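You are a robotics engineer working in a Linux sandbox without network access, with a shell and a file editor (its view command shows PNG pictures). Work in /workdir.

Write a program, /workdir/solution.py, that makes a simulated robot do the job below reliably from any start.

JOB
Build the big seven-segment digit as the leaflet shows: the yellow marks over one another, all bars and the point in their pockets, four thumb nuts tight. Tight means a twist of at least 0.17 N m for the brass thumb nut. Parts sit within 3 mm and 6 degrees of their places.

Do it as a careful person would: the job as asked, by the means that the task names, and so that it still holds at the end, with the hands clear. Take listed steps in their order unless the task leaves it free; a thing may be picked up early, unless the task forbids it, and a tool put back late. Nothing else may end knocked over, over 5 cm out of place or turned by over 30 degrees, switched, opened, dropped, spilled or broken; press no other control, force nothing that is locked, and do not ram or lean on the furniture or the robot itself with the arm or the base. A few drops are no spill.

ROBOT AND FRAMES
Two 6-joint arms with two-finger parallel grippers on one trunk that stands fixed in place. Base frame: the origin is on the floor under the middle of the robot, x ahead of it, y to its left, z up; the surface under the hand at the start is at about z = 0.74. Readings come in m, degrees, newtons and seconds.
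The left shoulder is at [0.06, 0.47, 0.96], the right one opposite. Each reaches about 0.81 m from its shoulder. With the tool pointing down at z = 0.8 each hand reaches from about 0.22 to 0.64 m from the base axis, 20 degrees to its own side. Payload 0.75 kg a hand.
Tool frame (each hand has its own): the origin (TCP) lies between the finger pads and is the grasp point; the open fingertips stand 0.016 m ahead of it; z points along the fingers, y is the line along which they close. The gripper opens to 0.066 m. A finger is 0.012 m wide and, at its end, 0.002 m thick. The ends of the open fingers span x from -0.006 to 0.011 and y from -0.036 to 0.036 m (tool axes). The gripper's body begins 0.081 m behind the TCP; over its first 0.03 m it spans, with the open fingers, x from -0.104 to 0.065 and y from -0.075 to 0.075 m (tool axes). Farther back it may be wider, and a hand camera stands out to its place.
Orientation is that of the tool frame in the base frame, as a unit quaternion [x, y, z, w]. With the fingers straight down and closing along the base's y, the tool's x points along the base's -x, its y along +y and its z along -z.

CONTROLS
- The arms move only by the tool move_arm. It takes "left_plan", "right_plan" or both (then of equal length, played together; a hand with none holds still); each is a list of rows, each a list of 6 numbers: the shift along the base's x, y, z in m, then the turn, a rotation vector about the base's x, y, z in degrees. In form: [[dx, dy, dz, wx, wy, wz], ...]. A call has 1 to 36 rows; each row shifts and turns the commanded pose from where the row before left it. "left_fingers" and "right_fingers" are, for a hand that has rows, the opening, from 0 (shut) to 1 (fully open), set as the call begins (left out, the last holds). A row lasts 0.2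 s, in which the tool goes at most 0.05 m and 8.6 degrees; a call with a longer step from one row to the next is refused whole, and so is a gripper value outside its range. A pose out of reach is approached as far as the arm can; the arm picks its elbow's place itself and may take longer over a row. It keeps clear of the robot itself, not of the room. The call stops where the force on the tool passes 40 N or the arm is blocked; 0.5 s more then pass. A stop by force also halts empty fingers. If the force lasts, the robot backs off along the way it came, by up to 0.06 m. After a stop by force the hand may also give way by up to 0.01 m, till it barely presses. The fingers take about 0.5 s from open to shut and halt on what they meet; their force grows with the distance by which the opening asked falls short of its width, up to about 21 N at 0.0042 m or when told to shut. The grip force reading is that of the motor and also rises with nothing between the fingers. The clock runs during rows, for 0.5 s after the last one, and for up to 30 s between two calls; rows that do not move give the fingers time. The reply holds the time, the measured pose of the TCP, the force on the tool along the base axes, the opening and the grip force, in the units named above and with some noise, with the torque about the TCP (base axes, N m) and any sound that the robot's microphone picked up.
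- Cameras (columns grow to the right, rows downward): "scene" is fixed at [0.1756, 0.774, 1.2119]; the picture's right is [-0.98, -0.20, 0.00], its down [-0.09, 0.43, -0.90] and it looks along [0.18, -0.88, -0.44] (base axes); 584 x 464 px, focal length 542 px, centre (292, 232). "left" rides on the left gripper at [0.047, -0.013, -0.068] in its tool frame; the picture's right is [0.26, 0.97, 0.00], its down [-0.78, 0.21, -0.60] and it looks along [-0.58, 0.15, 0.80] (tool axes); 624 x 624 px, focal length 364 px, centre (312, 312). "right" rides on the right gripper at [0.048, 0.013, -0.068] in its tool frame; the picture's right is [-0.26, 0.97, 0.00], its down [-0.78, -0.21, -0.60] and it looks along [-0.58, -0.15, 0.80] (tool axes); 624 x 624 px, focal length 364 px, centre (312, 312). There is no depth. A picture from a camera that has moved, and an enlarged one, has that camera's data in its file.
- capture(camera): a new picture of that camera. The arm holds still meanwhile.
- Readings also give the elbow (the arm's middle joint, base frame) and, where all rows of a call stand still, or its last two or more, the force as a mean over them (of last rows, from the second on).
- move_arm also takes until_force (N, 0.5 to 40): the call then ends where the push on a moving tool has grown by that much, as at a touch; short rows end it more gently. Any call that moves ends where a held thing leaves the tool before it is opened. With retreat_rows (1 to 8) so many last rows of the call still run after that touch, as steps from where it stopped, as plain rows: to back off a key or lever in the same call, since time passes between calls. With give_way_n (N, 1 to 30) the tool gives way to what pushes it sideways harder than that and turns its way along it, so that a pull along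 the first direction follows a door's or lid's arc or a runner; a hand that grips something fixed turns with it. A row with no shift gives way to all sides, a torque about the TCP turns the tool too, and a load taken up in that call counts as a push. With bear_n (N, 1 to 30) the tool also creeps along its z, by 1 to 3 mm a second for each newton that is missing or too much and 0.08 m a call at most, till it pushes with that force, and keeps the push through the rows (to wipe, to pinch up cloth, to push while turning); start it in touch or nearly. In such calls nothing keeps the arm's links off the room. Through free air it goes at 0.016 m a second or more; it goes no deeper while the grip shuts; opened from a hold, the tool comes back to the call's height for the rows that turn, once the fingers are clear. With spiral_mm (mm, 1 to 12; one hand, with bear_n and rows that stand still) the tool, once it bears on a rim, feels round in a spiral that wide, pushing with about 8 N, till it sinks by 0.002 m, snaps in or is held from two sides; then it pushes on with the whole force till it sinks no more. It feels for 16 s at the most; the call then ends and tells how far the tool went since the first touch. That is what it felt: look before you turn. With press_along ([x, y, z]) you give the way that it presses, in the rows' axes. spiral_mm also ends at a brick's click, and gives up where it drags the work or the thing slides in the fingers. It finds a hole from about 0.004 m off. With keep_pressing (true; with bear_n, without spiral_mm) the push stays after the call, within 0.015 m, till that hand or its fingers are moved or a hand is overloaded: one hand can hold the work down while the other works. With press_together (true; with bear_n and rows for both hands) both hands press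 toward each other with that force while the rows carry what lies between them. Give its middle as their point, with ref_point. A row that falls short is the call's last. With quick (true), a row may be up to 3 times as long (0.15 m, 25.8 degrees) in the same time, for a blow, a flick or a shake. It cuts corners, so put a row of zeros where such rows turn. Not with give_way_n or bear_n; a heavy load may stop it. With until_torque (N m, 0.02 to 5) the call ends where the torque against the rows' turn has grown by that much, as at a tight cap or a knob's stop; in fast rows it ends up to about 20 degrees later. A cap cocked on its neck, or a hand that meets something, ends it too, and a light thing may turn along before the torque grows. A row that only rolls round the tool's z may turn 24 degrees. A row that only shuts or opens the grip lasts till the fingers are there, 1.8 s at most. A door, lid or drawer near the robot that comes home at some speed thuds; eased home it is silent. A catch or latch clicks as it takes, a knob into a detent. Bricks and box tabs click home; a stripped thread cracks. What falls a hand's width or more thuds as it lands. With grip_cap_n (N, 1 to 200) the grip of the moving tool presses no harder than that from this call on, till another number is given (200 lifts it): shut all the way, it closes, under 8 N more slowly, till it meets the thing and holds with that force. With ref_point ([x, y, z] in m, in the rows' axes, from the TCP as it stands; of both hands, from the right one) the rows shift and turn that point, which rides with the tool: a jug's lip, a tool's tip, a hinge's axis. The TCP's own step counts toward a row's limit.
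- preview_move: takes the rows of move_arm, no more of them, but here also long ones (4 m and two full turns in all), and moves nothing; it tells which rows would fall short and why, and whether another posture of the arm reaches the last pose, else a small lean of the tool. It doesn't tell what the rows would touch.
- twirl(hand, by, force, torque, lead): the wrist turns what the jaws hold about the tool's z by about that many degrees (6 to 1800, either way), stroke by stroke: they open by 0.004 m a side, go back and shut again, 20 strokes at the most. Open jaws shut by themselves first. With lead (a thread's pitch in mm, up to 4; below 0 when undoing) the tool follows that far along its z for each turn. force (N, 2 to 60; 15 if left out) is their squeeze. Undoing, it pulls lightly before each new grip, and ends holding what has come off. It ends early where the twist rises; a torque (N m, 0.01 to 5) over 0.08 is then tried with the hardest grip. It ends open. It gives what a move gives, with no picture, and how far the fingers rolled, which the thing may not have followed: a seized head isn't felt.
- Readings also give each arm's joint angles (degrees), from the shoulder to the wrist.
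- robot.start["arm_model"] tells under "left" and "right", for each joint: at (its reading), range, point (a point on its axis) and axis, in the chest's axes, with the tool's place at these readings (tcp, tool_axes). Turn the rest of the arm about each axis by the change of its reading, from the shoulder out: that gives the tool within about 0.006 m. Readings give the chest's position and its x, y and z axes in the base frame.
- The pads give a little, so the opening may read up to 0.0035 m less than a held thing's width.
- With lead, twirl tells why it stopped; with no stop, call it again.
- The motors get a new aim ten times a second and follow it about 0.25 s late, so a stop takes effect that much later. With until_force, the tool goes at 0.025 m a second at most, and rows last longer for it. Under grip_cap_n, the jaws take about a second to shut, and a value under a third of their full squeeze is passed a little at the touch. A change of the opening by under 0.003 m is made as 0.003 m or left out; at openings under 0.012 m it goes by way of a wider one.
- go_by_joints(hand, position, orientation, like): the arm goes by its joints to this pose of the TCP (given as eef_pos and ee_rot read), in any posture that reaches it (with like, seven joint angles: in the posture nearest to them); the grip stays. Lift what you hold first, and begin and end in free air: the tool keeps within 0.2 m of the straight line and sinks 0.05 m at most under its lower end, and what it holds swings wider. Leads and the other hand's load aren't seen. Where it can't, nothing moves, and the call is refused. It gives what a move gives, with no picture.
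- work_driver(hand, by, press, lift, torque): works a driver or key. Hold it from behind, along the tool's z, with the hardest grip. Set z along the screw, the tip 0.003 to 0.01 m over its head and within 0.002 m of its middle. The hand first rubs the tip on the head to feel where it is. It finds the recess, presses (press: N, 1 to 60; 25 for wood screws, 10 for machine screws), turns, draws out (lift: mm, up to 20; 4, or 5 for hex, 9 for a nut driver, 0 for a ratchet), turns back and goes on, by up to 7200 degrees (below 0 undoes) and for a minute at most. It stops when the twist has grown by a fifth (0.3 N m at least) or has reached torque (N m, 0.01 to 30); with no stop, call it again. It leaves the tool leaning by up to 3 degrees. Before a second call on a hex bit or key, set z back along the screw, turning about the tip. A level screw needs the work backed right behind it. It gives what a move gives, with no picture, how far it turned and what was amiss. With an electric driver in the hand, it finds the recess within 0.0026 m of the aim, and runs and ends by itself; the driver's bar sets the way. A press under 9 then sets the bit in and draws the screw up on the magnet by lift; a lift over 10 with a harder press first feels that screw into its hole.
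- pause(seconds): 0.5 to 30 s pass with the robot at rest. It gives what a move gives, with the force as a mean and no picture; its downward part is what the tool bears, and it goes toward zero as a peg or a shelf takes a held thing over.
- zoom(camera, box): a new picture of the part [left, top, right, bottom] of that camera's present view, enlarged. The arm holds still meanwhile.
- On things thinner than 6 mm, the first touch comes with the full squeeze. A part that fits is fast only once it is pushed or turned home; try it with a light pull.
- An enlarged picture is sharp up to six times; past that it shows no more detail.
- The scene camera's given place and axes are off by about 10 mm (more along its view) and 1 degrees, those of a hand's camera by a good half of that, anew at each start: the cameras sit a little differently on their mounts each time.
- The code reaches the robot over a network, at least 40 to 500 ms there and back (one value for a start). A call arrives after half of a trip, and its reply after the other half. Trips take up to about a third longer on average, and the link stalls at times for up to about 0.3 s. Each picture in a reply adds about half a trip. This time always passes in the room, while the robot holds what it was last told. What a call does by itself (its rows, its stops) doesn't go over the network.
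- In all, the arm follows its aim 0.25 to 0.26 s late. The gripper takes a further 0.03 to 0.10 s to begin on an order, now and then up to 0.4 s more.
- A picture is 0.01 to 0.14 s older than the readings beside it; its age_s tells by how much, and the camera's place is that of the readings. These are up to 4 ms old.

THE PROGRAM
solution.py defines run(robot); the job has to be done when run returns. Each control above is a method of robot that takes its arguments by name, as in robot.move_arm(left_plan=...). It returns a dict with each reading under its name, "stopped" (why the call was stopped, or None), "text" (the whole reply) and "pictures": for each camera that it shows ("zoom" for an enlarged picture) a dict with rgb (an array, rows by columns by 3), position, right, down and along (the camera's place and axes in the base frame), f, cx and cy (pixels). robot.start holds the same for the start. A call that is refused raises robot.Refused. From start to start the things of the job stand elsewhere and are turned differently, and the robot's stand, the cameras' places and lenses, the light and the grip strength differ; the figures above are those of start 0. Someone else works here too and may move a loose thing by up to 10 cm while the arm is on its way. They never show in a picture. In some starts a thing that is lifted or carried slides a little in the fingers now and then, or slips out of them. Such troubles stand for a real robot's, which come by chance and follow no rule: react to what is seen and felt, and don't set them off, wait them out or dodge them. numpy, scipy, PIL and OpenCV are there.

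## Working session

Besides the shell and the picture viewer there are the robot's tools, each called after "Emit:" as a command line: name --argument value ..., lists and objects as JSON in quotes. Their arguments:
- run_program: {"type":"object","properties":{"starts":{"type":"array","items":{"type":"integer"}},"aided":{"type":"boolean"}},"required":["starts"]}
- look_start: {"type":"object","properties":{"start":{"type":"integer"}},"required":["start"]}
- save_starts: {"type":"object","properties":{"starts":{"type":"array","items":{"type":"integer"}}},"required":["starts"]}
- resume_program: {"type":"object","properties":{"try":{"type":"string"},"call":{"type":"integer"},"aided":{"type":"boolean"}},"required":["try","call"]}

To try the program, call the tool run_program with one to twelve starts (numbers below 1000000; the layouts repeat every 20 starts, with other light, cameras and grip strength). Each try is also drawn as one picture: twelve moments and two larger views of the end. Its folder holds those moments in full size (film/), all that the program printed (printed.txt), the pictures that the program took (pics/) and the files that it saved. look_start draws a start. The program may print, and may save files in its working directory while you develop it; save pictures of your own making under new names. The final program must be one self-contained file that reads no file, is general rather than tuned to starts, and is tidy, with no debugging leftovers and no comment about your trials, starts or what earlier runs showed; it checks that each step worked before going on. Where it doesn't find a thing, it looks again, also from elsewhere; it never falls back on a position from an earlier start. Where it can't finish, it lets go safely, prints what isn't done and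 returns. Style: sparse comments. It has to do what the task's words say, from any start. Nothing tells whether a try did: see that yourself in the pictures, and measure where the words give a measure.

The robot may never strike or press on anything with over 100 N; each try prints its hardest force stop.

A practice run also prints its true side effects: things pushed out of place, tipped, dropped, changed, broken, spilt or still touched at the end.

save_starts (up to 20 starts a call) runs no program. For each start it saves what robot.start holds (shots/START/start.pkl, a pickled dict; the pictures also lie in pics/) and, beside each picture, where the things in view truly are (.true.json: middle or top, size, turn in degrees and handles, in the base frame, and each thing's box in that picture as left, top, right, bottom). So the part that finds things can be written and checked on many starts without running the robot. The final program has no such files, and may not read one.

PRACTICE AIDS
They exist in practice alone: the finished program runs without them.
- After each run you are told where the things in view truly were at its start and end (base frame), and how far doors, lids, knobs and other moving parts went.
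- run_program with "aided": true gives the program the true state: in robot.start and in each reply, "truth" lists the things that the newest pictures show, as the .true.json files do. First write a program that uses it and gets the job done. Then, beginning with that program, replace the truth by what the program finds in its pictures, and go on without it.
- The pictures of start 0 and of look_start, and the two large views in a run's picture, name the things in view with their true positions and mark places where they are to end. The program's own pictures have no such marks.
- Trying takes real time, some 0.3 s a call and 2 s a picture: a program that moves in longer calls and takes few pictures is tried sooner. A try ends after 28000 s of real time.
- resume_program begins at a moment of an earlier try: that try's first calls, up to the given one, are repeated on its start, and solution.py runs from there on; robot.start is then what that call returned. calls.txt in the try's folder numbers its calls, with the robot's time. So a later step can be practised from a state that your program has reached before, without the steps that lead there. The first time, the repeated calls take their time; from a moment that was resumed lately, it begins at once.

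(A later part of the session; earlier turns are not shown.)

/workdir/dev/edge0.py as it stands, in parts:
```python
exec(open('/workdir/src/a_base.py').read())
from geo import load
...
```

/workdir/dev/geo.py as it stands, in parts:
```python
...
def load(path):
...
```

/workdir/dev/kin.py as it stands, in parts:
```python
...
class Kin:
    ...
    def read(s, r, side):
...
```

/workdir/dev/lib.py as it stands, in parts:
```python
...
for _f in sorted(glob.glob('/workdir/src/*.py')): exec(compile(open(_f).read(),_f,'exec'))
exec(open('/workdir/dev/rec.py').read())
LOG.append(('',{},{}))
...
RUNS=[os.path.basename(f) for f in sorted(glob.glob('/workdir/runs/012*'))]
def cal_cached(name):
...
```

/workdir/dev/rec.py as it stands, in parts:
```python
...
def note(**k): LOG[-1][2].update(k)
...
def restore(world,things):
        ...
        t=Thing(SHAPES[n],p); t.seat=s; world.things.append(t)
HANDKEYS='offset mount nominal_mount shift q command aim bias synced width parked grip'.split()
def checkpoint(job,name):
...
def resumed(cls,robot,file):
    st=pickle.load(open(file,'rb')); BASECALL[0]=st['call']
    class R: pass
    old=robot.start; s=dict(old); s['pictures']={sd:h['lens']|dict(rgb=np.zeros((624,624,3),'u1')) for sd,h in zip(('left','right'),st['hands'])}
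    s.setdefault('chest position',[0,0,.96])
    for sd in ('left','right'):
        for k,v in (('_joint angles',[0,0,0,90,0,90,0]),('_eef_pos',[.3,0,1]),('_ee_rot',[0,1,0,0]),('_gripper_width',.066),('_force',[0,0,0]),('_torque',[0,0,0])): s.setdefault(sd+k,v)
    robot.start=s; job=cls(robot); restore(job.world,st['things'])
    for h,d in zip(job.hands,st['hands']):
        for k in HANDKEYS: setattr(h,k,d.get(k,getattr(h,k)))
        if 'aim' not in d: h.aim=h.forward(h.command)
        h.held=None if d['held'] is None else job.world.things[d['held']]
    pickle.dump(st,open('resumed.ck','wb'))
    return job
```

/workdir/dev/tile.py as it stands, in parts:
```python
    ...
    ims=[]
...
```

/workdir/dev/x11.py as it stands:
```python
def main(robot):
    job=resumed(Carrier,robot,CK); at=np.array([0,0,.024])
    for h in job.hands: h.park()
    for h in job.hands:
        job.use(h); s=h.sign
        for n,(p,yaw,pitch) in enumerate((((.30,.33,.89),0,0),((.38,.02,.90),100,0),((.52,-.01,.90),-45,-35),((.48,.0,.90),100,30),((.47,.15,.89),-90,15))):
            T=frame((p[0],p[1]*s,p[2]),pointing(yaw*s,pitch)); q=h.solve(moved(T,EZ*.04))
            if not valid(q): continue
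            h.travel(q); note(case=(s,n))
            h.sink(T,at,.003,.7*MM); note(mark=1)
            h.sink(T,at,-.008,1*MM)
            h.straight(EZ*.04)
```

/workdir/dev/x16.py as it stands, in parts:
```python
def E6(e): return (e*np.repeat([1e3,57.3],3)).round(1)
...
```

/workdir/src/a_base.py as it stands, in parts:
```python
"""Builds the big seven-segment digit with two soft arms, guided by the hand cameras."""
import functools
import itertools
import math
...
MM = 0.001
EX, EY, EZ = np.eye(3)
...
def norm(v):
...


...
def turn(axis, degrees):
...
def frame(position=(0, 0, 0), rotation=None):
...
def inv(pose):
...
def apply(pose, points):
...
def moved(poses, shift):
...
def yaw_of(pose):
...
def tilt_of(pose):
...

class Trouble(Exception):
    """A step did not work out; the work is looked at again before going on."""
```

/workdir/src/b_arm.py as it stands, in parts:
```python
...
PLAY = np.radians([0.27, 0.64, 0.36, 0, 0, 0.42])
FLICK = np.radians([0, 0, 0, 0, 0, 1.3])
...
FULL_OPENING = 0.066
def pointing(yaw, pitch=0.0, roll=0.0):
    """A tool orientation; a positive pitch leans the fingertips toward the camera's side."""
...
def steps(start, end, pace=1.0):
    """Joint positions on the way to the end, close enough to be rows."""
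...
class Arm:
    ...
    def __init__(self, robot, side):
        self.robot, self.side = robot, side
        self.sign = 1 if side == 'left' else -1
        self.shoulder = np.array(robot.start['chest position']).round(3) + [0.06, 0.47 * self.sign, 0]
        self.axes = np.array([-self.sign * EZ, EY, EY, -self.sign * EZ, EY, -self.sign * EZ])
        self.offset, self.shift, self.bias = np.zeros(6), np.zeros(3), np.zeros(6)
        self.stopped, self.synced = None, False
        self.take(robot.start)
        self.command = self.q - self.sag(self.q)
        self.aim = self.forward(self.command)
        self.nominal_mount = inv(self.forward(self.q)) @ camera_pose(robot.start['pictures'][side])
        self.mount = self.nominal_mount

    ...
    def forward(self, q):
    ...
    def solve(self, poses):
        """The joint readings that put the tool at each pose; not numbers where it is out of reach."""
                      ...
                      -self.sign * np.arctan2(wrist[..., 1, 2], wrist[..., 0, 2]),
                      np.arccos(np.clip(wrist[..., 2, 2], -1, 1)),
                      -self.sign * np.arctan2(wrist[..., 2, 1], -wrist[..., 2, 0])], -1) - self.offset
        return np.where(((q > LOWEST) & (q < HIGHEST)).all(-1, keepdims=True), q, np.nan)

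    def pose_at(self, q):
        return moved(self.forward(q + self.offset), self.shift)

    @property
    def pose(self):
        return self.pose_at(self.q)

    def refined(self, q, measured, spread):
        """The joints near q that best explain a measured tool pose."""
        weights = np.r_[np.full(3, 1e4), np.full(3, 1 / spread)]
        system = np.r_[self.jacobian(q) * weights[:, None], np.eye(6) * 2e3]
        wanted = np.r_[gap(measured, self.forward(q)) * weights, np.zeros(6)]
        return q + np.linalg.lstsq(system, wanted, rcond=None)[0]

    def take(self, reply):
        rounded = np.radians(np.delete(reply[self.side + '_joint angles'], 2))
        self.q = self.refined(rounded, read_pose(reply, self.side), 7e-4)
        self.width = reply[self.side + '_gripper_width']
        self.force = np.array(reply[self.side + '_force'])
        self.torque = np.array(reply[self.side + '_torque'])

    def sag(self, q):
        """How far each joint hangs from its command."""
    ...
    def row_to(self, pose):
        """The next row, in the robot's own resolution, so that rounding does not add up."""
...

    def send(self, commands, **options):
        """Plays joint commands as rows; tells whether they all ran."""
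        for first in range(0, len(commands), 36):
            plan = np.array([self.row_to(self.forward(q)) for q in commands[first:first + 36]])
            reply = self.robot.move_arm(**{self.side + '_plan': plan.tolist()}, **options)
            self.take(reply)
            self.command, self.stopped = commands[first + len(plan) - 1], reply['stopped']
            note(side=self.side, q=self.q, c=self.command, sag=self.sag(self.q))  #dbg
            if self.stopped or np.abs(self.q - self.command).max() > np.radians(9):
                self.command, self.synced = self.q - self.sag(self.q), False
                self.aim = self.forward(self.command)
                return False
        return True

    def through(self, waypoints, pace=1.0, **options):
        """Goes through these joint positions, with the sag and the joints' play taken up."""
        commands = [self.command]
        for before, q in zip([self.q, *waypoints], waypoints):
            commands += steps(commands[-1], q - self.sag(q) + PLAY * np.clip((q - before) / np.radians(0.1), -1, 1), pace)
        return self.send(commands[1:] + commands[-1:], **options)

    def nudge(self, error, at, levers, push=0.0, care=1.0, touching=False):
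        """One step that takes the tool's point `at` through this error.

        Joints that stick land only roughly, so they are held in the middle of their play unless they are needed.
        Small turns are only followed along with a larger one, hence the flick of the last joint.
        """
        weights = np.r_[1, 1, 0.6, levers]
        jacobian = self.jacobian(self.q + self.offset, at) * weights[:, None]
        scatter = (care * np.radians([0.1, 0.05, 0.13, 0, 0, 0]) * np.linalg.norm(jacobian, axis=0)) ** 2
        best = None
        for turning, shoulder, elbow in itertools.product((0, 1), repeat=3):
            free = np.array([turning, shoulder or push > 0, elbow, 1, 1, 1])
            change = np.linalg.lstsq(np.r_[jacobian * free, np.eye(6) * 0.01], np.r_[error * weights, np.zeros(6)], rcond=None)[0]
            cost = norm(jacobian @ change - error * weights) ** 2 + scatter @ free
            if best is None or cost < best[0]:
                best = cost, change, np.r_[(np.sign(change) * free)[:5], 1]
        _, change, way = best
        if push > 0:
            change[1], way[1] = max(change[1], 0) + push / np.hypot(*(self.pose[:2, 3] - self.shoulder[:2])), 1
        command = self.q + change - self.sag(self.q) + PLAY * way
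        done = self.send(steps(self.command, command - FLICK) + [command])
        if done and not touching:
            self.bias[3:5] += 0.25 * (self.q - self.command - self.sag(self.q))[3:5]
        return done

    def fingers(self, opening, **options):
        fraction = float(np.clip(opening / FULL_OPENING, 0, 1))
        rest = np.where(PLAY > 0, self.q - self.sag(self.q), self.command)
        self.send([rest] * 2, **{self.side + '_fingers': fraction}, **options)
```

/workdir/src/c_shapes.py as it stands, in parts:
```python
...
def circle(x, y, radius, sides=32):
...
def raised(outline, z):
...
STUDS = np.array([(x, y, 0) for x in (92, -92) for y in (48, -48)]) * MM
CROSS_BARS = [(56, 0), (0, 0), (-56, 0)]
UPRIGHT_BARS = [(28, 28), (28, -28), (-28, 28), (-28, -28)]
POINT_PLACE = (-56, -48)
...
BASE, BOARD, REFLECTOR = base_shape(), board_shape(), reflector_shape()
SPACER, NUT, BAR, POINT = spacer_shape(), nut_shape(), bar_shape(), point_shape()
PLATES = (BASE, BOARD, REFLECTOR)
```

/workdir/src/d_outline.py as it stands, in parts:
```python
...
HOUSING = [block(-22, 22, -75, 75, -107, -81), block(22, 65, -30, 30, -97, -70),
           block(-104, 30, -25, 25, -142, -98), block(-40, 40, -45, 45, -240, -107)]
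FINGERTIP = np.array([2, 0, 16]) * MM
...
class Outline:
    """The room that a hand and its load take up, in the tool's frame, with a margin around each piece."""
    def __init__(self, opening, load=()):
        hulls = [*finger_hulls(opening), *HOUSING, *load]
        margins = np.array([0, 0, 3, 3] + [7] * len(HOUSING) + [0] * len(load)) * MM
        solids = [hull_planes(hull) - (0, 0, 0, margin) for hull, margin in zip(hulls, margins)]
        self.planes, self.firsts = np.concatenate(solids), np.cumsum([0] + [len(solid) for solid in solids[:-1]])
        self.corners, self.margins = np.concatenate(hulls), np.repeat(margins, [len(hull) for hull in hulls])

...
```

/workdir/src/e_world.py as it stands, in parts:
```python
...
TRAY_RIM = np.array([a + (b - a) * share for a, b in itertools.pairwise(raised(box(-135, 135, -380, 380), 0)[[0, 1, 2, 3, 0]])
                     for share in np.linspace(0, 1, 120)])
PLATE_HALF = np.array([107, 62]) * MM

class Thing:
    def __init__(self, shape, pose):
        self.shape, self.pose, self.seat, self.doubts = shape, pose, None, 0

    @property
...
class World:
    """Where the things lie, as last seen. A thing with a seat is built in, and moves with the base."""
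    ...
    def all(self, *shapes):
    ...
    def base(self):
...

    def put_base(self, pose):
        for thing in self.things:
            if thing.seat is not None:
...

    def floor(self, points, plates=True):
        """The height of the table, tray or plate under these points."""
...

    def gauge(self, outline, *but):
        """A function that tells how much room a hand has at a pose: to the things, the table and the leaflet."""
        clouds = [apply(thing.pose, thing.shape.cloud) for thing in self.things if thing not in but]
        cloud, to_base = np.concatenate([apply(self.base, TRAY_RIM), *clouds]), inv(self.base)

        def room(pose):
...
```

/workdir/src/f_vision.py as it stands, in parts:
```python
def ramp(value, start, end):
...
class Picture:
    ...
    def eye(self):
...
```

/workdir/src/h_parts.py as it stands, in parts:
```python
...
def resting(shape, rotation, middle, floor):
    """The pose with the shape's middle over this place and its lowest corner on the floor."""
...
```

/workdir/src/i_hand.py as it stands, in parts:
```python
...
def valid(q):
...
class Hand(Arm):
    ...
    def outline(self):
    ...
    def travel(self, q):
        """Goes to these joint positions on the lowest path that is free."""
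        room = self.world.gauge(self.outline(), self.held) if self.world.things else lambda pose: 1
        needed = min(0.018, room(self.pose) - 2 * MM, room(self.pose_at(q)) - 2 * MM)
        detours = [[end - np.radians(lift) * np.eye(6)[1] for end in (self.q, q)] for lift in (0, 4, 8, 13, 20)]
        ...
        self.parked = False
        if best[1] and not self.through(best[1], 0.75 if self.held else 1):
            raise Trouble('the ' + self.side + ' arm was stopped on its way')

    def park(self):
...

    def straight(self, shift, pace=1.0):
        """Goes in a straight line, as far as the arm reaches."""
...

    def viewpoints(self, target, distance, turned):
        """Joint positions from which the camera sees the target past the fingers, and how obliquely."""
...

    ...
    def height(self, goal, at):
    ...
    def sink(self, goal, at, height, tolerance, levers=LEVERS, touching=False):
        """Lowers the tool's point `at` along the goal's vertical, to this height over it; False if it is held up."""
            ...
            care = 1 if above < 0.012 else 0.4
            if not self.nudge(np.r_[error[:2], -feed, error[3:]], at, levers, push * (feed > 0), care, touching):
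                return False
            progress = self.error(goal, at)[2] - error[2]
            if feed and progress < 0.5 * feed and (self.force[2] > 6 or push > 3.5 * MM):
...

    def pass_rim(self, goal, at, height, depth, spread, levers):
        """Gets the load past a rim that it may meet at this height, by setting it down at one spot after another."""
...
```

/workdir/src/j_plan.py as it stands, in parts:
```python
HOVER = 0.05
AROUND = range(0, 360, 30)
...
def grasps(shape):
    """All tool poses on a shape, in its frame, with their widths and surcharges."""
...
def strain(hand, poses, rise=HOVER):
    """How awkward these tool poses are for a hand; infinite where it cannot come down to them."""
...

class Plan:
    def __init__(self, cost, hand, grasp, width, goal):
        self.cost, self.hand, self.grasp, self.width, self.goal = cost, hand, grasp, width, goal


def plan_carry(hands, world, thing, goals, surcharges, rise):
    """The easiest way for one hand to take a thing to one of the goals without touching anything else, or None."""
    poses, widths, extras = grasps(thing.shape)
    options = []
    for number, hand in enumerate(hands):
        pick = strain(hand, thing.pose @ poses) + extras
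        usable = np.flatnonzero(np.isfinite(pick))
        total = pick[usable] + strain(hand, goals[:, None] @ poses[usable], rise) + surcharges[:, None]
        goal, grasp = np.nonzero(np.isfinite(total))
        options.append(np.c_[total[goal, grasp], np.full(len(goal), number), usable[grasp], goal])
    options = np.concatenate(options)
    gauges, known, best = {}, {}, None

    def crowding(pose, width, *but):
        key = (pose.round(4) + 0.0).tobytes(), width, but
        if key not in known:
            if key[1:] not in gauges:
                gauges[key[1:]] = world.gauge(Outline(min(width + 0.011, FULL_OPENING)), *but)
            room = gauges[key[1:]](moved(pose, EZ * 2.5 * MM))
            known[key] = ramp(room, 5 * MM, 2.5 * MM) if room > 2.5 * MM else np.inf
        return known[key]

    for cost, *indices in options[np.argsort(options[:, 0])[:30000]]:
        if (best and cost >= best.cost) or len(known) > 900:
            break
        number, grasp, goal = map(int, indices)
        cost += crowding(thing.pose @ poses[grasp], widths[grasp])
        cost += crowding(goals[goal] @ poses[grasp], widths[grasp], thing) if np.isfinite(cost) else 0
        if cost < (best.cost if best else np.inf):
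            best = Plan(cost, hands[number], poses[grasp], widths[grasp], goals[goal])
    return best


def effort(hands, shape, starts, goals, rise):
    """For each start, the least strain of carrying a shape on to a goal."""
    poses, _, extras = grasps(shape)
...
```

View /workdir/view/a.jpg

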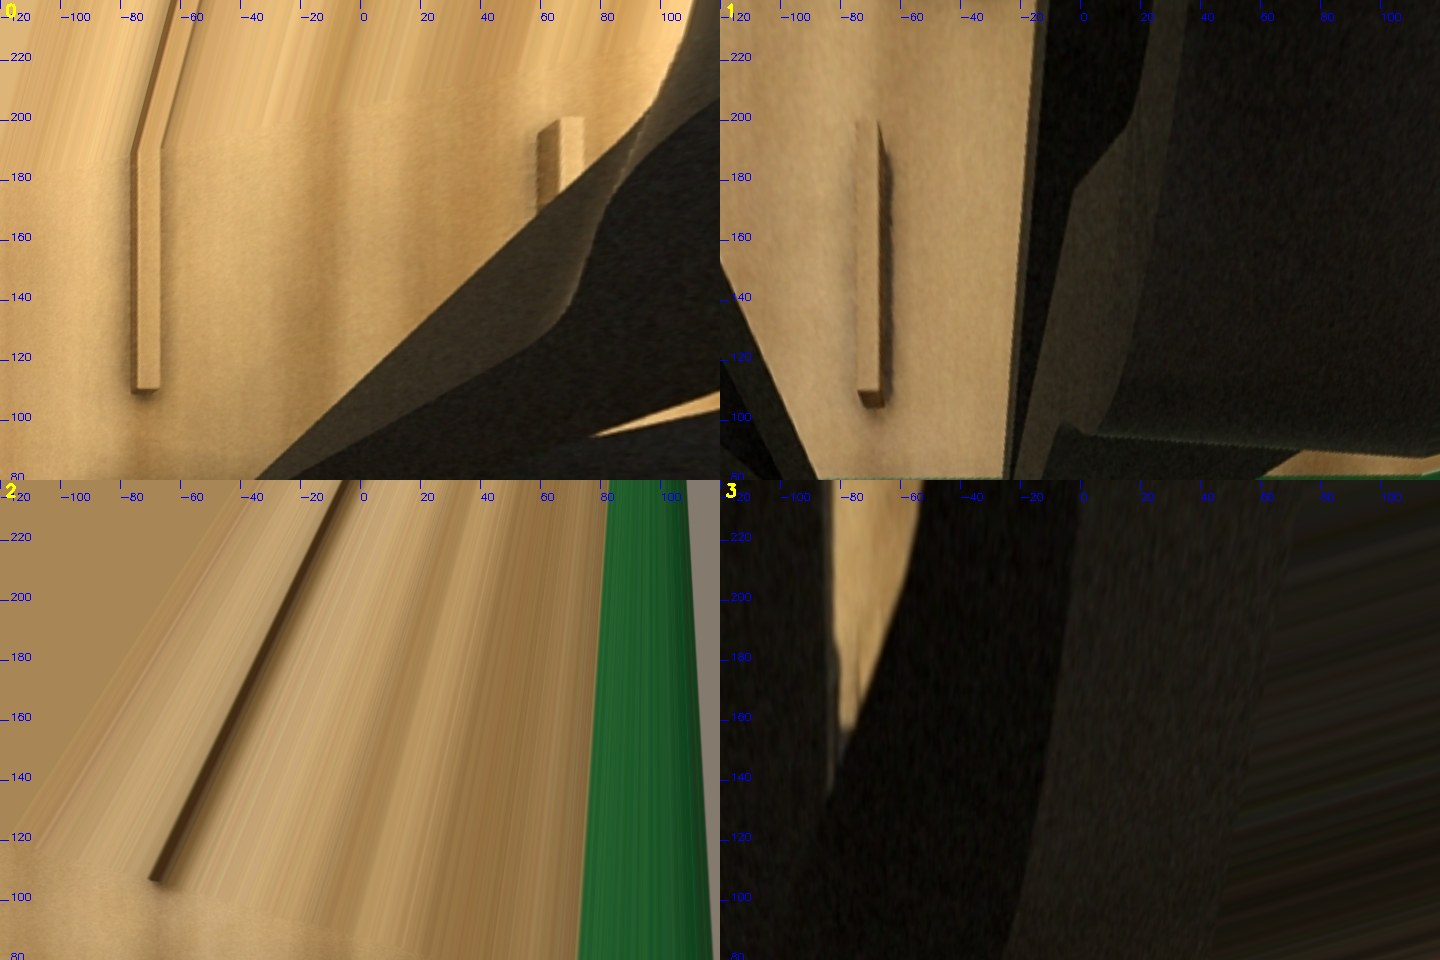

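```bash
cd /workdir && cp -r src src_v1 && python3 - <<'E'
import re
def sub(f,a,b,n=1):
    s=open(f).read(); assert a in s,(f,a); open(f,'w').write(s.replace(a,b) if n==0 else s.replace(a,b,n))
sub('src/a_base.py','import functools\n','import contextlib\nimport functools\n')
# arm
s=open('src/b_arm.py').read()
a=s.index('    def send(self'); b=s.index('    def through(')
s=s[:a]+'''    def send(self, commands, **options):
        """Plays joint commands as rows."""
        if not np.isfinite(commands).all():
            raise Trouble('the ' + self.side + ' arm cannot reach that far')
        for first in range(0, len(commands), 36):
            plan = np.array([self.row_to(self.forward(q)) for q in commands[first:first + 36]])
            try:
                reply = self.robot.move_arm(**{self.side + '_plan': plan.tolist()}, **options)
                self.take(reply)
                self.command, stopped = commands[first + len(plan) - 1], reply['stopped']
            except self.robot.Refused as refusal:
                stopped = refusal
            note(side=self.side, q=self.q, c=self.command, sag=self.sag(self.q))  #dbg
            if stopped or np.abs(self.q - self.command).max() > np.radians(9):
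                self.command, self.synced = self.q - self.sag(self.q), False
                self.aim = self.forward(self.command)
                raise Trouble(f'the {self.side} arm stopped ({stopped or "it fell short"})')

'''+s[b:]
s=s.replace("        self.stopped, self.synced = None, False\n","        self.synced, self.shut = False, False\n")
s=s.replace("def through(self, waypoints, pace=1.0, **options):","def through(self, waypoints, pace=1.0):").replace("        return self.send(commands[1:] + commands[-1:], **options)","        self.send(commands[1:] + commands[-1:])")
s=s.replace("""        done = self.send(steps(self.command, command - FLICK) + [command])
        if done and not touching:""","""        self.send(steps(self.command, command - FLICK) + [command])
        if not touching:""").replace("        return done\n","")
a=s.index('    def fingers(')
s=s[:a]+'''    def fingers(self, opening):
        """Sets the opening with the arm at rest, and waits till the fingers are there or grip."""
        opening, self.shut = min(opening, FULL_OPENING), opening == 0
        rest = np.where(PLAY > 0, self.q - self.sag(self.q), self.command)
        for _ in range(4):
            self.send([rest] * 2, **{self.side + '_fingers': float(opening / FULL_OPENING)})
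            if abs(self.width - opening) < 0.004 or (self.shut and self.squeeze > 12):
                return
'''
s=s.replace("        self.force = np.array(reply","        self.squeeze = reply[self.side + '_grasp_force']\n        self.force = np.array(reply")
open('src/b_arm.py','w').write(s)
sub('dev/rec.py',"('_gripper_width',.066),","('_gripper_width',.066),('_grasp_force',0),")
sub('dev/rec.py',"synced width","synced shut width")
# world
sub('src/e_world.py',"PLATE_HALF =","RAILS = raised(np.array([(x, y) for x in (-74, -67, 67, 74) for y in range(110, 201, 5)]), 8)\nPLATE_HALF =")
sub('src/e_world.py',"        self.shape, self.pose, self.seat, self.doubts = shape, pose, None, 0\n","        self.shape, self.pose, self.seat = shape, pose, None\n")
sub('src/e_world.py','''    def gauge(self, outline, *but):
        """A function that tells how much room a hand has at a pose: to the things, the table and the leaflet."""
        clouds = [apply(thing.pose, thing.shape.cloud) for thing in self.things if thing not in but]
        cloud, to_base = np.concatenate([apply(self.base, TRAY_RIM), *clouds]), inv(self.base)
''','''    def cloud(self, *but):
        return np.concatenate([apply(thing.pose, thing.shape.cloud) for thing in self.things if thing not in but])

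    def gauge(self, outline, *but):
        """A function that tells how much room a hand has at a pose: to the things, the table and the leaflet."""
        cloud, to_base = np.r_[apply(self.base, np.r_[TRAY_RIM, RAILS]), self.cloud(*but)], inv(self.base)
''')
sub('src/e_world.py','''    def put_base(self, pose):''','''    @property
    def topmost(self):
        """The last plate that was built in."""
        return max((plate for plate in self.all(*PLATES) if plate.seat is not None), key=lambda plate: plate.seat[2, 3])

    def put_base(self, pose):''')
# hand
sub('src/i_hand.py','''        room = self.world.gauge(self.outline(), self.held) if self.world.things else lambda pose: 1
''','''        if not valid(q):
            raise Trouble('the ' + self.side + ' arm cannot reach that far')
        room = self.world.gauge(self.outline(), self.held) if self.world.things else lambda pose: 1
''')
sub('src/i_hand.py','''        if best[1] and not self.through(best[1], 0.75 if self.held else 1):
            raise Trouble('the ' + self.side + ' arm was stopped on its way')
''','''        self.through(best[1], 0.75 if self.held else 1)
''')
s=open('src/i_hand.py').read()
a=s.index('    def straight('); b=s.index('    def viewpoints(')
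s=s[:a]+'''    def lift(self, height):
        """Goes straight up, as far as the arm reaches."""
        rises = np.linspace(0, height, 2 + int(max(height, 0) / 0.008))[1:]
        path = list(itertools.takewhile(valid, self.solve(np.array([moved(self.pose, EZ * rise) for rise in rises]))))
        if path and height > 0:
            self.through(path)

'''+s[b:]
s=s.replace('''            if not self.nudge(np.r_[error[:2], -feed, error[3:]], at, levers, push * (feed > 0), care, touching):
                return False
''','''            self.nudge(np.r_[error[:2], -feed, error[3:]], at, levers, push * (feed > 0), care, touching)
''')
a=s.index('    def pass_rim(')
s=s[:a]+'''    def pass_rim(self, goal, at, height, spread, levers, attempts):
        """Gets the load past a rim that it may meet at this height, by setting it down at one spot after another."""
        for attempt in attempts:
            aim = moved(goal, turn(EZ, 137.5 * attempt) @ EX * spread * math.sqrt(max(attempt - 1, 0)))
            self.sink(aim, at, height + 2 * MM, 0.7 * MM, levers)
            if self.sink(aim, at, height - 5 * MM, 3 * MM, levers, True) or self.height(aim, at) < height - 2.4 * MM:
                return True
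            error = self.error(aim, at)
            self.nudge(np.r_[error[:2], 3 * MM, error[3:]], at, levers, touching=True)
            print(f'[{(-error[2] - height) * 1e3:.1f} {error[0] * 1e3:.1f},{error[1] * 1e3:.1f}]', end='')  #dbg
        return False
'''
open('src/i_hand.py','w').write(s)
sub('src/a_base.py','''class Trouble(Exception):''','''def E6(e): return str((e * np.repeat([1e3, 57.3], 3)).round(1).tolist()).replace(', ', ' ')  #dbg
class Trouble(Exception):''')
E
python3 - <<'E'
s=open('/workdir/src/j_plan.py').read()
a=s.index('class Plan:')
s=s[:a]+'''class Plan:
    def __init__(self, cost, hand, grasp, width, goal):
        self.cost, self.hand, self.grasp, self.width, self.goal, self.final = cost, hand, grasp, width, goal, False


def plan_carry(hands, world, thing, goals, surcharges, rise, whim):
    """The easiest way for one hand to take a thing to one of the goals without touching anything else, or None.

    A whim above zero shuffles the options, so that a way that has failed is not tried over and over.
    """
    poses, widths, extras = grasps(thing.shape)
    holders = [hand for hand in hands if hand.held is thing]
    if holders:
        hands, poses, widths, extras = holders, inv(holders[0].grip)[None], [holders[0].width + MM], 0
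    chance, options = np.random.default_rng(whim), []
    surcharges = surcharges + min(whim, 4) * chance.random(len(goals))
    for number, hand in enumerate(hands):
        pick = (np.zeros(1) if holders else strain(hand, thing.pose @ poses)) + extras + min(whim, 4) * chance.random(len(poses))
        usable = np.flatnonzero(np.isfinite(pick))
        total = pick[usable] + strain(hand, goals[:, None] @ poses[usable], rise) + surcharges[:, None]
        goal, grasp = np.nonzero(np.isfinite(total))
        options.append(np.c_[total[goal, grasp], np.full(len(goal), number), usable[grasp], goal])
    options = np.concatenate(options)
    gauges, known, best = {}, {}, None

    def crowding(pose, width, *but):
        key = (pose.round(4) + 0.0).tobytes(), width, but
        if key not in known:
            if key[1:] not in gauges:
                gauges[key[1:]] = world.gauge(Outline(min(width + 0.011, FULL_OPENING)), *but)
            room = gauges[key[1:]](moved(pose, EZ * 2.5 * MM))
            known[key] = ramp(room, 5 * MM, 2.5 * MM) + 20 * ramp(room, 2.5 * MM, 0) if room > 0.5 * MM else np.inf
        return known[key]

    for cost, *indices in options[np.argsort(options[:, 0])[:30000]]:
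        if (best and cost >= best.cost) or len(known) > 900:
            break
        number, grasp, goal = map(int, indices)
        cost += 0 if holders else crowding(thing.pose @ poses[grasp], widths[grasp])
        cost += crowding(goals[goal] @ poses[grasp], widths[grasp], thing) if np.isfinite(cost) else 0
        if cost < (best.cost if best else np.inf):
            best = Plan(cost, hands[number], poses[grasp], widths[grasp], goals[goal])
    return best


def effort(hands, shape, starts, goals, surcharges, rise):
    """For each start, the least strain of carrying a shape on to a goal."""
    poses, _, extras = grasps(shape)
    least = np.full(len(starts), np.inf)
    for hand in hands:
        place = (strain(hand, goals[:, None] @ poses, rise) + surcharges[:, None]).min(0) + extras
        usable = np.isfinite(place)
        if usable.any():
            least = np.minimum(least, (strain(hand, starts[:, None] @ poses[usable]) + place[usable]).min(1))
    return least


def turned(pose, yaws):
    return np.array([pose @ frame(rotation=turn(EZ, yaw)) for yaw in yaws])


def variants(shape, pose):
    """The poses in which a shape looks the same as in this one."""
    if shape in PLATES:
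        return pose[None]
    poses = turned(pose, (0, 180) if shape is BAR else range(0, 360, 15))
    return np.r_[poses, poses @ frame(EZ * shape.height, turn(EY, 180))] if shape is SPACER else poses


def plate_places(world, plate):
    """Where a plate can be put down: around its place in the kit, with a surcharge for going off it."""
    side, cloud = 1 if plate.shape is BOARD else -1, apply(inv(world.base), world.cloud(plate))
    places, surcharges = [], []
    for x, y in itertools.product((0, -14, -27, 14), (0, -12, -23)):
        middle = np.array([x, (155 + y) * side, 8 * (side > 0)]) * MM
        hindrance = (np.abs(cloud - middle)[:, :2] < PLATE_HALF + 4 * MM).all(1).any()
        places += list(turned(world.base @ frame(middle), (0, 180)))
        surcharges += [math.hypot(x, y) / 25 + 50 * hindrance] * 2
    return np.array(places), np.array(surcharges)


def free_spots(world, thing):
    """Level, free spots on the tray or on a plate that lies firmly, the handiest first, and their surcharges."""
    grid = [(x, y) for x in (-108, -40, 0, 40, 108) for y in (*range(92, 360, 40), *range(-92, -300, -40))]
    spots = [(spot, 0) for spot in apply(world.base, raised(np.array(grid), 0))]
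    for plate in world.all(BASE, BOARD):
        if tilt_of(plate.pose) < 1.5 and (plate.seat is None or world.topmost.shape is BASE):
            tops = apply(plate.pose, raised(np.array([(28, 0), (0, 42), (0, -42), (-50, 42), (-50, -42)]), plate.shape.top / MM))
            spots += [(spot, 0.5 if plate.shape is BOARD else 4) for spot in tops]
    others = np.r_[world.cloud(thing), apply(world.base, RAILS)]
    footprint = raised(circle(0, 0, thing.shape.radius / MM + 3, 12), 0)
    free = [(spot, extra) for spot, extra in spots if np.abs(world.floor(spot + footprint) - spot[2]).max() < 2 * MM
            and np.linalg.norm((others[others[:, 2] > spot[2] + 0.003] - spot)[:, :2], axis=1).min() > thing.shape.radius + 0.01]
    return sorted(free, key=lambda entry: norm(entry[0] - thing.middle) + 1.3 * norm(entry[0] - world.base[:3, 3]))[:26]


def part_places(world, thing):
    """Where a small part can be put down: upright and, if it is not upright now, on its side and on its head."""
    shape, tilt, spots = thing.shape, tilt_of(thing.pose), free_spots(world, thing)
    roll = 0 if shape is BAR else min(AROUND, key=lambda yaw: abs(thing.pose[2, :3] @ turn(EZ, yaw)[:, 0]))
    stages = [[np.eye(3), turn(EX, 180)] if shape is SPACER else [np.eye(3)],
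              [turn(EX, side) @ turn(EZ, -roll) for side in (90, -90)], [turn(EX, 180)]]
    for rotations in stages[:1 + (tilt > 25) + (tilt > 120 and shape is not SPACER)] if spots else ():
        places = [resting(shape, turn(EZ, yaw) @ rotation, spot, spot[2])
                  for spot, _ in spots for rotation in rotations for yaw in AROUND]
        yield np.array(places), np.repeat([extra for _, extra in spots], len(places) // len(spots))


def plan_relay(hands, world, thing, goals, rise, whim):
    """A way to a place where the thing can be gripped anew, and from which its goal is easier to reach."""
    places, costs, worth = [], [], np.zeros(len(goals))
    for stage, surcharges in [plate_places(world, thing)] if thing.shape in PLATES else part_places(world, thing):
        onward = 2.5 + surcharges + np.minimum(effort(hands, thing.shape, stage, goals, worth, rise), 100)
        best = np.argsort(onward)[:96]
        goals, worth = np.r_[goals, stage[best]], np.r_[worth, onward[best]]
        places.append(stage)
        costs.append(onward)
    return plan_carry(hands, world, thing, np.concatenate(places), np.concatenate(costs), HOVER, whim) if places else None


def plan_next(hands, world, thing, goal, rise, whim):
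    """The next leg of a thing's way to its goal, or None; `final` tells whether it ends there."""
    goals = variants(thing.shape, goal)
    direct = plan_carry(hands, world, thing, goals, np.zeros(len(goals)), rise, whim)
    if direct:
        direct.final = True
    relay = None if direct and direct.cost < 3.5 else plan_relay(hands, world, thing, goals, rise, whim)
    return min((plan for plan in (direct, relay) if plan and plan.cost < 100), key=lambda plan: plan.cost, default=None)


def turning_poses(centre, pitch, yaws):
    """Tool poses that pinch a point and swing around the vertical through it."""
    return np.array([frame(centre, pointing(yaw, pitch)) @ frame(EZ * (2.5 * MM - FINGERTIP[2])) for yaw in yaws])


class Strokes:
    """A hand's clockwise sweep around a nut, from the first to the last heading; short strokes end at the finish."""

    def __init__(self, hand, pitch, first, last, finish):
        self.hand, self.pitch, self.first, self.last, self.finish = hand, pitch, first, last, finish


def plan_strokes(hands, world, nut, centre, opening, whim):
    room, chance, best = world.gauge(Outline(opening), nut), np.random.default_rng(whim), (np.inf, None)
    for hand, pitch in itertools.product(hands, np.arange(-52.5, 53, 7.5)):
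        x, y, _ = centre - hand.shoulder
        outward, sweep = math.degrees(math.atan2(y, x)), 150 if pitch == 0 else 60
        yaws = outward + np.arange(sweep, -sweep - 1, -7.5)
        poses = turning_poses(centre, pitch, yaws)
        strains = strain(hand, poses, 0.035)
        free = [np.isfinite(cost) and room(pose) > 2 * MM for cost, pose in zip(strains, poses)]
        for usable, run in itertools.groupby(range(len(yaws)), free.__getitem__):
            run = list(run)
            if usable and len(run) > 4:
                finish = min(yaws[run[4:]], key=lambda yaw: abs(yaw - outward + 7))
                cost = 60 / (len(run) - 1) + strains[run].mean() + abs(finish - outward) / 15 + min(whim, 3) * chance.random()
                if cost < best[0]:
                    best = cost, Strokes(hand, pitch, yaws[run[0]], yaws[run[-1]], finish)
    return best[1]
'''
open('/workdir/src/j_plan.py','w').write(s)
E
cat > dev/p2.py <<'E'
from lib import *
def chain(t,goal,rise):
    t0=time.time(); out=[]; keep=t.pose
    for leg in range(5):
        p=plan_next(H,W,t,goal,rise,0)
        if not p: out.append('FAIL'); break
        out.append(f"{p.hand.side[0]}{p.cost:.1f}/{180-tilt_of(t.pose@p.grasp):.0f},{180-tilt_of(p.goal@p.grasp):.0f}"+('' if p.final else '@%d,%d'%tuple(apply(inv(W.base),apply(p.goal,t.shape.middle))[:2]*1e3)))
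        if p.final: break
        t.pose=p.goal
    t.pose=keep
    return '>'.join(out)+(f'[{time.time()-t0:.0f}s]' if time.time()-t0>4 else '')
for n in RUNS:
    if len(sys.argv)>1 and n.split('start')[1] not in sys.argv[1:]: continue
    A,plates,P,L=cal_cached(n); W=World(); restore(W,pickle.load(open(f'../runs/{n}/world.pkl','rb'))); H=list(A.values())
    print(n,W.base[:2,3])
    S=sorted(W.all(SPACER),key=lambda t:-tilt_of(t.pose))
    for t in S[:1]+S[-1:]: print('  sp',round(tilt_of(t.pose)),*[chain(t,W.base@frame(s+EZ*.012),.09) for s in STUDS])
    for t in S: W.things.remove(t)
    for sh,z in ((BOARD,.032),(REFLECTOR,.0344)):
        t=W.all(sh)[0]; print('  ',sh.name,chain(t,W.base@frame(EZ*z),.06),end=''); t.seat=frame(EZ*z); t.pose=W.base@t.seat
    B=W.all(BAR); print('\n  bars',end=' ')
    for i,(x,y) in enumerate(CROSS_BARS+UPRIGHT_BARS+[POINT_PLACE]):
        t=B[i%len(B)] if i<7 else W.all(POINT)[0]; seat=frame((x*MM,y*MM,.0344),turn(EZ,90*(i<3))); print(chain(t,W.base@seat,.05),end=' ')
        u=Thing(t.shape,W.base@seat); u.seat=seat; W.things.append(u)
    t=max(W.all(NUT),key=lambda t:tilt_of(t.pose)); print('\n  nut',round(tilt_of(t.pose)),*[chain(t,W.base@frame(s+EZ*.0605),.04) for s in STUDS])
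    print('  strokes',end=' ')
    for s in STUDS:
        u=Thing(NUT,W.base@frame(s+EZ*.0545)); u.seat=np.eye(4); W.things.append(u)
        k=plan_strokes(H,W,u,apply(u.pose,EZ*.0085),.04,0); print(k and f'{k.hand.side[0]} {k.pitch} {k.first-k.last:.0f} {k.finish-k.last:.0f}',end=' | ')
    print()
E
cd dev && timeout 570 python3 p2.py 0 2 4 7 10
```

```text
(no output)
```

```bash
cd /workdir/dev && python3 -c "
from lib import *
print(RUNS)"
```

```text
['012_start110', '012_start135', '012_start21', '012_start42', '012_start63', '012_start84']
```

```bash
cd /workdir/dev && (timeout 570 python3 p2.py 110 42 84 > /tmp/a.txt 2>&1 & timeout 570 python3 p2.py 135 21 63 > /tmp/b.txt 2>&1; wait; cat /tmp/a.txt /tmp/b.txt)
```

```text
012_start110 [ 0.54 -0.08]
  sp 1 l9.2/15,15@-70,116>r7.1/45,45 l5.2/15,15@-70,116>r2.0/30,30 l1.0/23,22 l4.6/15,15@-70,116>r1.1/22,22
  sp 0 l9.1/7,8@-70,116>r7.1/45,45 l5.0/7,8@-70,116>r2.0/30,30 l1.0/22,22 l4.4/7,8@-70,116>r1.1/22,22
   lamp board l7.9/8,7@-27,132>l8.0/15,15@-27,132>l8.0/15,15@-27,132>l8.0/15,15@-27,132>l8.0/15,15@-27,132   reflector r1.8/15,15
  bars r7.2/44,45 r1.1/22,23 r0.7/2,0 r2.4/30,30 r0.9/15,15 r1.2/15,15 r0.8/7,8 r0.1/8,7 
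  nut 55 l8.6/17,38@-39,132>l7.0/15,15@-107,132>r4.2/45,45 l6.0/17,38@-39,92>l5.3/22,22@-107,132>r1.8/30,30 l1.7/17,37 l2.1/10,45
  strokes r -45.0 45 15 | r -37.5 90 38 | r 0.0 300 142 | r 0.0 300 142 | 
012_start42 [ 0.4  -0.07]
  sp 87 l7.1/14,0@-107,252>l4.2/45,45 l7.4/14,0@-107,252>r4.9/37,53 l7.1/14,0@108,292>l6.5/0,0@-107,252>l4.2/37,52 l7.1/14,0@-107,252>l4.2/37,52
  sp 0 l1.7/22,22 l3.1/0,0@-50,113>r0.1/0,0 l0.0/0,0 l1.0/22,22
   lamp board r0.5/15,15   reflector r0.0/0,0
  bars r0.0/0,0 r0.0/1,0 r0.4/1,0 r0.0/1,0 r0.1/8,7 r0.5/1,0 r0.4/1,0 r0.0/1,0 
  nut 35 l0.9/5,30 l3.1/20,15@-107,132>r0.0/0,0 l0.6/20,15 l0.6/12,22
  strokes r -15.0 120 52 | r 0.0 300 142 | l 0.0 300 142 | r 0.0 300 142 | 
012_start84 [ 0.49 -0.04]
  sp 88 l6.8/5,0@-108,332>l5.3/45,45 l10.9/14,15@-50,42>r4.7/45,45 l5.0/40,52 l5.0/40,52
  sp 0 l3.2/37,37 l7.8/7,8@-50,42>r1.1/22,22 l0.1/7,7 l1.1/22,22
   lamp board l1.8/23,22   reflector r1.5/15,15
  bars r3.2/30,30 r0.7/15,15 r0.6/2,0 r2.6/29,30 r0.7/14,15 r1.5/16,15 r0.6/2,0 r0.0/2,0 
  nut 35 l1.5/6,37 l4.3/21,15@-108,92>r2.7/30,30 l0.7/21,15 l0.8/14,22
  strokes l -45.0 75 30 | r -30.0 105 45 | l 0.0 300 142 | r 0.0 300 142 | 
012_start135 [ 0.49 -0.09]
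  sp 1 l6.3/16,15@-50,113>r3.1/38,37 l4.5/16,15@-50,113>r1.0/22,22 l0.5/16,15 l3.1/38,37
  sp 0 l5.9/7,8@-50,113>r3.1/38,37 l4.1/7,8@-50,113>r1.0/22,22 l0.4/15,15 l3.1/37,37
   lamp board r4.4/38,38   reflector r0.2/7,8
  bars r1.5/22,23 r0.1/7,8 r0.4/0,0 r1.1/22,22 r0.1/7,7 r0.6/7,7 r0.4/1,0 r0.0/2,0 
  nut 7 l4.5/38,45 l3.2/7,0@-108,92>r1.0/15,15 l0.3/8,15 l2.3/31,37
  strokes r -37.5 75 30 | r -22.5 120 52 | r 0.0 300 142 | r 0.0 300 142 | 
012_start21 [0.39 0.02]
  sp 89 l5.1/46,45 l5.1/46,45 l4.8/38,53 l4.8/38,53
  sp 0 l0.1/7,8 l1.3/22,23 l0.0/0,0 l0.0/0,0
   lamp board l0.0/0,0   reflector r0.3/7,8
  bars r1.1/22,23 r0.1/7,8 r0.4/1,0 r2.4/30,30 r0.2/7,8 r1.3/15,15 r0.4/2,0 r0.0/2,0 
  nut 33 l0.6/11,22 l0.8/11,23 l0.6/11,22 l0.6/11,22
  strokes l 0.0 300 142 | r -15.0 120 52 | l 0.0 300 142 | l 0.0 300 142 | 
012_start63 [ 0.49 -0.03]
  sp 1 l3.0/37,38 l4.9/1,0@-50,113>r2.6/30,30 l0.1/1,0 l1.0/22,22
  sp 0 l3.0/37,38 l4.9/0,0@-50,113>r2.6/30,30 l0.1/0,0 l1.0/22,22
   lamp board l1.4/23,22   reflector r1.3/15,15
  bars r3.9/37,38 r0.9/15,15 r0.9/1,0 r3.4/30,30 r0.9/15,15 r1.7/22,23 r0.8/1,0 r0.0/2,0 
  nut 24 l1.8/17,37 l4.7/11,15@-39,92>l3.7/0,0@-107,92>r3.2/30,30 l0.5/11,15 l0.7/8,22
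  strokes l -45.0 75 30 | r -37.5 105 45 | l 0.0 300 142 | r 0.0 300 142 | 
```

```bash
cd /workdir/dev && python3 - <<'E'
from lib import *
n='012_start110'
A,plates,P,L=cal_cached(n); W=World(); restore(W,pickle.load(open(f'../runs/{n}/world.pkl','rb'))); H=list(A.values())
t=W.all(BOARD)[0]; print(apply(inv(W.base),t.pose[:3,3]),yaw_of(t.pose),W.base[:3,3]*1000)
for s in W.all(SPACER): W.things.remove(s)
goal=W.base@frame(EZ*.032); poses,widths,extras=grasps(BOARD)
for start in (t.pose,W.base@frame((0,.155,.008)),W.base@frame((-.027,.132,.008)),W.base@frame((-.027,.132,.008),turn(EZ,180))):
  t.pose=start; print('--')
  for h in H:
    a=strain(h,start@poses); b=strain(h,goal@poses,.06)
    for i in np.argsort(a+b+extras)[:4]:
        if np.isfinite(a[i]+b[i]):
            o=Outline(widths[i]+.011)
            print(h.side,widths[i],round(180-tilt_of(start@poses[i])),poses[i][:3,0].round(1),a[i].round(1),b[i].round(1),round(1e3*W.gauge(o)(moved(start@poses[i],EZ*.0025)),1),round(1e3*W.gauge(o,t)(moved(goal@poses[i],EZ*.0025)),1))
E
```

```text
[-0.03  0.16  0.01] 6.6449710131811575 [543.66 -77.58 749.  ]
--
--
--
right 0.014 38 [-0.   0.8  0.6] 2.3 1.4 -0.8 11.7
right 0.014 38 [-0.  -0.8 -0.6] 2.4 1.4 -8.8 11.7
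right 0.014 45 [-0.   0.7  0.7] 2.5 2.0 -4.4 11.7
right 0.014 45 [-0.  -0.7 -0.7] 2.5 2.0 -8.8 11.7
--
```

```bash
cd /workdir && python3 - <<'E'
s=open('src/j_plan.py').read()
a=s.index('def plan_relay('); b=s.index('def plan_next(')
s=s[:a]+'''def plan_relay(hands, world, thing, goals, rise, whim):
    """A way to a place where the thing can be gripped anew, and from which its goal is easier to reach."""
    places, costs, extras, worth = np.zeros((0, 4, 4)), [], [], np.zeros(len(goals))
    for stage, surcharges in [plate_places(world, thing)] if thing.shape in PLATES else part_places(world, thing):
        aims = goals, worth
        onward = 2.5 + surcharges + np.minimum(effort(hands, thing.shape, stage, *aims, rise), 100)
        best = np.argsort(onward)[:96]
        goals, worth = np.r_[goals, stage[best]], np.r_[worth, onward[best]]
        places, costs, extras = np.r_[places, stage], np.r_[costs, onward], np.r_[extras, 2.5 + surcharges]
    checked = []
    while len(places) and len(checked) < 6:
        plan = plan_carry(hands, world, thing, places, costs, HOVER, whim)
        if not plan:
            break
        there, later = Thing(thing.shape, plan.goal), World()
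        later.things = [there] + [other for other in world.things if other is not thing]
        onward = plan_carry(hands, later, there, *aims, rise, 0)
        unlike = np.abs(places - plan.goal)
        chosen = unlike.sum((1, 2)).argmin()
        hitch = max(extras[chosen] + (onward.cost if onward else 90) - costs[chosen], 0)
        plan.cost += hitch
        checked.append(plan)
        if hitch < 1:
            break
        costs[(unlike[:, :3, 3].max(1) < 0.008) & (unlike[:, :3, :3].max((1, 2)) < 0.6)] += hitch
    return min(checked, key=lambda plan: plan.cost, default=None)


'''+s[b:]
s=s.replace("plan.cost < 100)","plan.cost < 80)")
s=s.replace('''        places += list(turned(world.base @ frame(middle), (0, 180)))
        surcharges += [math.hypot(x, y) / 25 + 50 * hindrance] * 2
''','''        places += list(turned(world.base @ frame(middle), (0, 180)))
        surcharges += [math.hypot(x, y) / 25 + 80 * hindrance] * 2
''').replace("(0, -12, -23))","(0, -12, -24))")
open('src/j_plan.py','w').write(s)
s=open('src/d_outline.py').read().replace("[7] * len(HOUSING)","[5] * len(HOUSING)"); open('src/d_outline.py','w').write(s)
s=open('dev/p2.py').read().replace("    for t in S: W.things.remove(t)\n","    for t,u in zip(S,STUDS): t.seat=frame(u+EZ*.012); t.pose=W.base@t.seat\n    for t in S[4:]: W.things.remove(t)\n"); open('dev/p2.py','w').write(s)
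E
cd dev; (timeout 570 python3 p2.py 110 > /tmp/a.txt 2>&1 & timeout 570 python3 p2.py 42 84 > /tmp/b.txt 2>&1; wait; cat /tmp/a.txt /tmp/b.txt)
```

```text
012_start110 [ 0.54 -0.08]
  sp 1 l10.5/15,15@-20,121>r6.6/45,45 l5.2/15,15@-70,116>r1.8/30,30 l1.0/23,22 l4.6/15,15@-70,116>r1.1/22,22
  sp 0 l10.4/7,8@-70,116>r7.1/45,45 l5.0/7,8@-70,116>r1.8/30,30 l1.0/22,22 l4.4/7,8@-70,116>r1.1/22,22
   lamp board FAIL   reflector r1.8/15,15
  bars r7.2/44,45 r1.1/22,23 r0.7/2,0 r2.4/30,30 r0.9/15,15 r1.2/15,15 r0.8/7,8 r0.1/8,7 
  nut 55 l11.5/17,38@-39,132>l7.1/15,15@-107,132>r4.2/45,45 l9.4/17,38@-39,132>l4.7/15,15@-107,132>r1.8/30,30 l1.7/17,37 l2.1/10,45
  strokes r -45.0 45 15 | r -37.5 90 38 | r 0.0 300 142 | r 0.0 300 142 | 
012_start42 [ 0.4  -0.07]
  sp 87 l7.4/14,0@-107,252>l4.2/37,52 l7.6/14,0@-107,252>r4.4/37,53 l7.4/14,0@0,332>l4.2/38,52 l7.4/14,0@-107,252>l4.2/37,52
  sp 0 l1.7/22,22 l3.1/0,0@-50,113>r0.1/0,0 l0.0/0,0 l1.0/22,22
   lamp board r0.5/15,15   reflector r0.0/0,0
  bars r0.0/0,0 r0.0/1,0 r0.4/1,0 r0.0/1,0 r0.1/8,7 r0.5/1,0 r0.4/1,0 r0.0/1,0 
  nut 35 l0.9/5,30 l3.1/20,15@-107,132>r0.0/0,0 l0.6/20,15 l0.6/12,22
  strokes r -15.0 120 52 | r 0.0 300 142 | l 0.0 300 142 | r 0.0 300 142 | 
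012_start84 [ 0.49 -0.04]
  sp 88 l7.3/5,0@-108,332>l4.8/45,45 l11.6/14,15@-50,42>r4.6/38,52 l5.0/40,52 l5.0/40,52
  sp 0 l3.2/37,37 l7.8/7,8@-50,42>r1.1/22,22 l0.1/7,7 l1.1/22,22
   lamp board l1.8/23,22   reflector r1.5/15,15
  bars r3.2/30,30 r0.7/15,15 r0.6/2,0 r2.6/29,30 r0.7/14,15 r1.5/16,15 r0.6/2,0 r0.0/2,0 
  nut 35 l1.5/6,37 l4.6/21,15@-108,132>r1.4/22,22 l0.7/21,15 l0.8/14,22
  strokes l -45.0 75 30 | r -30.0 105 45 | l 0.0 300 142 | r 0.0 300 142 | 
```

```bash
cd /workdir/dev && cat > /tmp/t.py <<'E'
from lib import *
n='012_start110'
A,plates,P,L=cal_cached(n); W=World(); restore(W,pickle.load(open(f'../runs/{n}/world.pkl','rb'))); H=list(A.values())
t=W.all(BOARD)[0]
for s,u in zip(W.all(SPACER),STUDS): s.seat=frame(u+EZ*.012); s.pose=W.base@s.seat
goal=W.base@frame(EZ*.032); poses,widths,extras=grasps(BOARD)
print(plate_places(W,t)[1], [h.shift*1e3 for h in H])
for x,y,yaw in ((-27,131,0),(-14,131,0),(-27,140,-6),(-27,145,-10),(-27,145,10),(-45,131,0),(0,131,180),(-27,131,180)):
  start=t.pose=W.base@frame(np.array([x,y,8])*MM,turn(EZ,yaw)); print('--',x,y,yaw)
  for h in H:
    a=strain(h,start@poses); b=strain(h,goal@poses,.06)
    for i in np.argsort(a+b+extras)[:6]:
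        if np.isfinite(a[i]+b[i]):
            o=Outline(widths[i]+.011)
            print(h.side,widths[i],round(180-tilt_of(start@poses[i])),poses[i][:3,0].round(1),a[i].round(1),b[i].round(1),round(1e3*W.gauge(o)(moved(start@poses[i],EZ*.0025)),1),round(1e3*W.gauge(o,t)(moved(goal@poses[i],EZ*.0025)),1))
E
python3 /tmp/t.py 2>&1 || PYTHONPATH=. python3 /tmp/t.py
```

```text
Traceback (most recent call last):
  File "/tmp/t.py", line 1, in <module>
    from lib import *
ModuleNotFoundError: No module named 'lib'Traceback (most recent call last):
  File "/tmp/t.py", line 1, in <module>
    from lib import *
  File "/workdir/dev/lib.py", line 2, in <module>
    for _f in sorted(glob.glob('/workdir/src/*.py')): exec(compile(open(_f).read(),_f,'exec'))
                                                      ~~~~^^^^^^^^^^^^^^^^^^^^^^^^^^^^^^^^^^^^
  File "/workdir/src/a_base.py", line 7, in <module>
    import cv2
ModuleNotFoundError: No module named 'cv2'
```

```bash
cd /workdir/dev && python3 - < /tmp/t.py
```

```text
[0.   0.   0.48 0.48 0.96 0.96 0.56 0.56 0.74 0.74 1.11 1.11 1.08 1.08 1.18 1.18 1.44 1.44 0.56 0.56 0.74 0.74 1.11 1.11] [array([-0.  , -0.  , -0.24]), array([11.68, -0.67, -0.27])]
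-- -27 131 0
right 0.014 38 [-0.   0.8  0.6] 2.2 1.4 0.4 11.7
right 0.014 38 [-0.  -0.8 -0.6] 2.4 1.4 -6.8 11.7
right 0.014 45 [-0.   0.7  0.7] 2.5 2.0 -1.8 11.7
right 0.014 45 [-0.  -0.7 -0.7] 2.5 2.0 -6.8 11.7
right 0.014 53 [-0.  -0.6 -0.8] 3.2 2.7 -7.2 11.7
right 0.014 53 [-0.   0.6  0.8] 3.2 2.7 -10.7 8.3
-- -14 131 0
right 0.014 45 [-0.   0.7  0.7] 3.2 2.0 -1.7 11.7
right 0.014 45 [-0.  -0.7 -0.7] 3.3 2.0 -0.3 11.7
right 0.014 53 [-0.  -0.6 -0.8] 3.9 2.7 -4.2 11.7
right 0.014 53 [-0.   0.6  0.8] 3.9 2.7 -10.7 8.3
-- -27 140 -6
right 0.014 38 [-0.   0.8  0.6] 2.2 1.4 4.4 11.7
right 0.014 38 [-0.  -0.8 -0.6] 2.3 1.4 -16.7 11.7
right 0.014 45 [-0.   0.7  0.7] 2.4 2.0 1.7 11.7
right 0.014 45 [-0.  -0.7 -0.7] 2.4 2.0 -16.7 11.7
right 0.014 53 [-0.  -0.6 -0.8] 3.0 2.7 -16.7 11.7
right 0.014 53 [-0.   0.6  0.8] 3.0 2.7 -11.1 8.3
-- -27 145 -10
right 0.014 38 [-0.   0.8  0.6] 2.2 1.4 4.4 11.7
right 0.014 38 [-0.  -0.8 -0.6] 2.4 1.4 -13.9 11.7
right 0.014 45 [-0.   0.7  0.7] 2.3 2.0 -1.9 11.7
right 0.014 45 [-0.  -0.7 -0.7] 2.3 2.0 -16.1 11.7
right 0.014 53 [-0.  -0.6 -0.8] 3.0 2.7 -18.3 11.7
right 0.014 53 [-0.   0.6  0.8] 3.0 2.7 -11.2 8.3
-- -27 145 10
-- -45 131 0
right 0.014 30 [-0.   0.9  0.5] 1.5 0.9 4.6 11.7
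right 0.014 30 [-0.  -0.9 -0.5] 1.7 0.9 -3.0 11.7
right 0.014 38 [-0.   0.8  0.6] 1.5 1.4 0.4 11.7
right 0.014 38 [-0.  -0.8 -0.6] 1.5 1.4 -8.6 11.7
right 0.014 45 [-0.   0.7  0.7] 2.0 2.0 -8.7 11.7
right 0.014 45 [-0.  -0.7 -0.7] 2.0 2.0 -10.4 11.7
-- 0 131 180
-- -27 131 180
```

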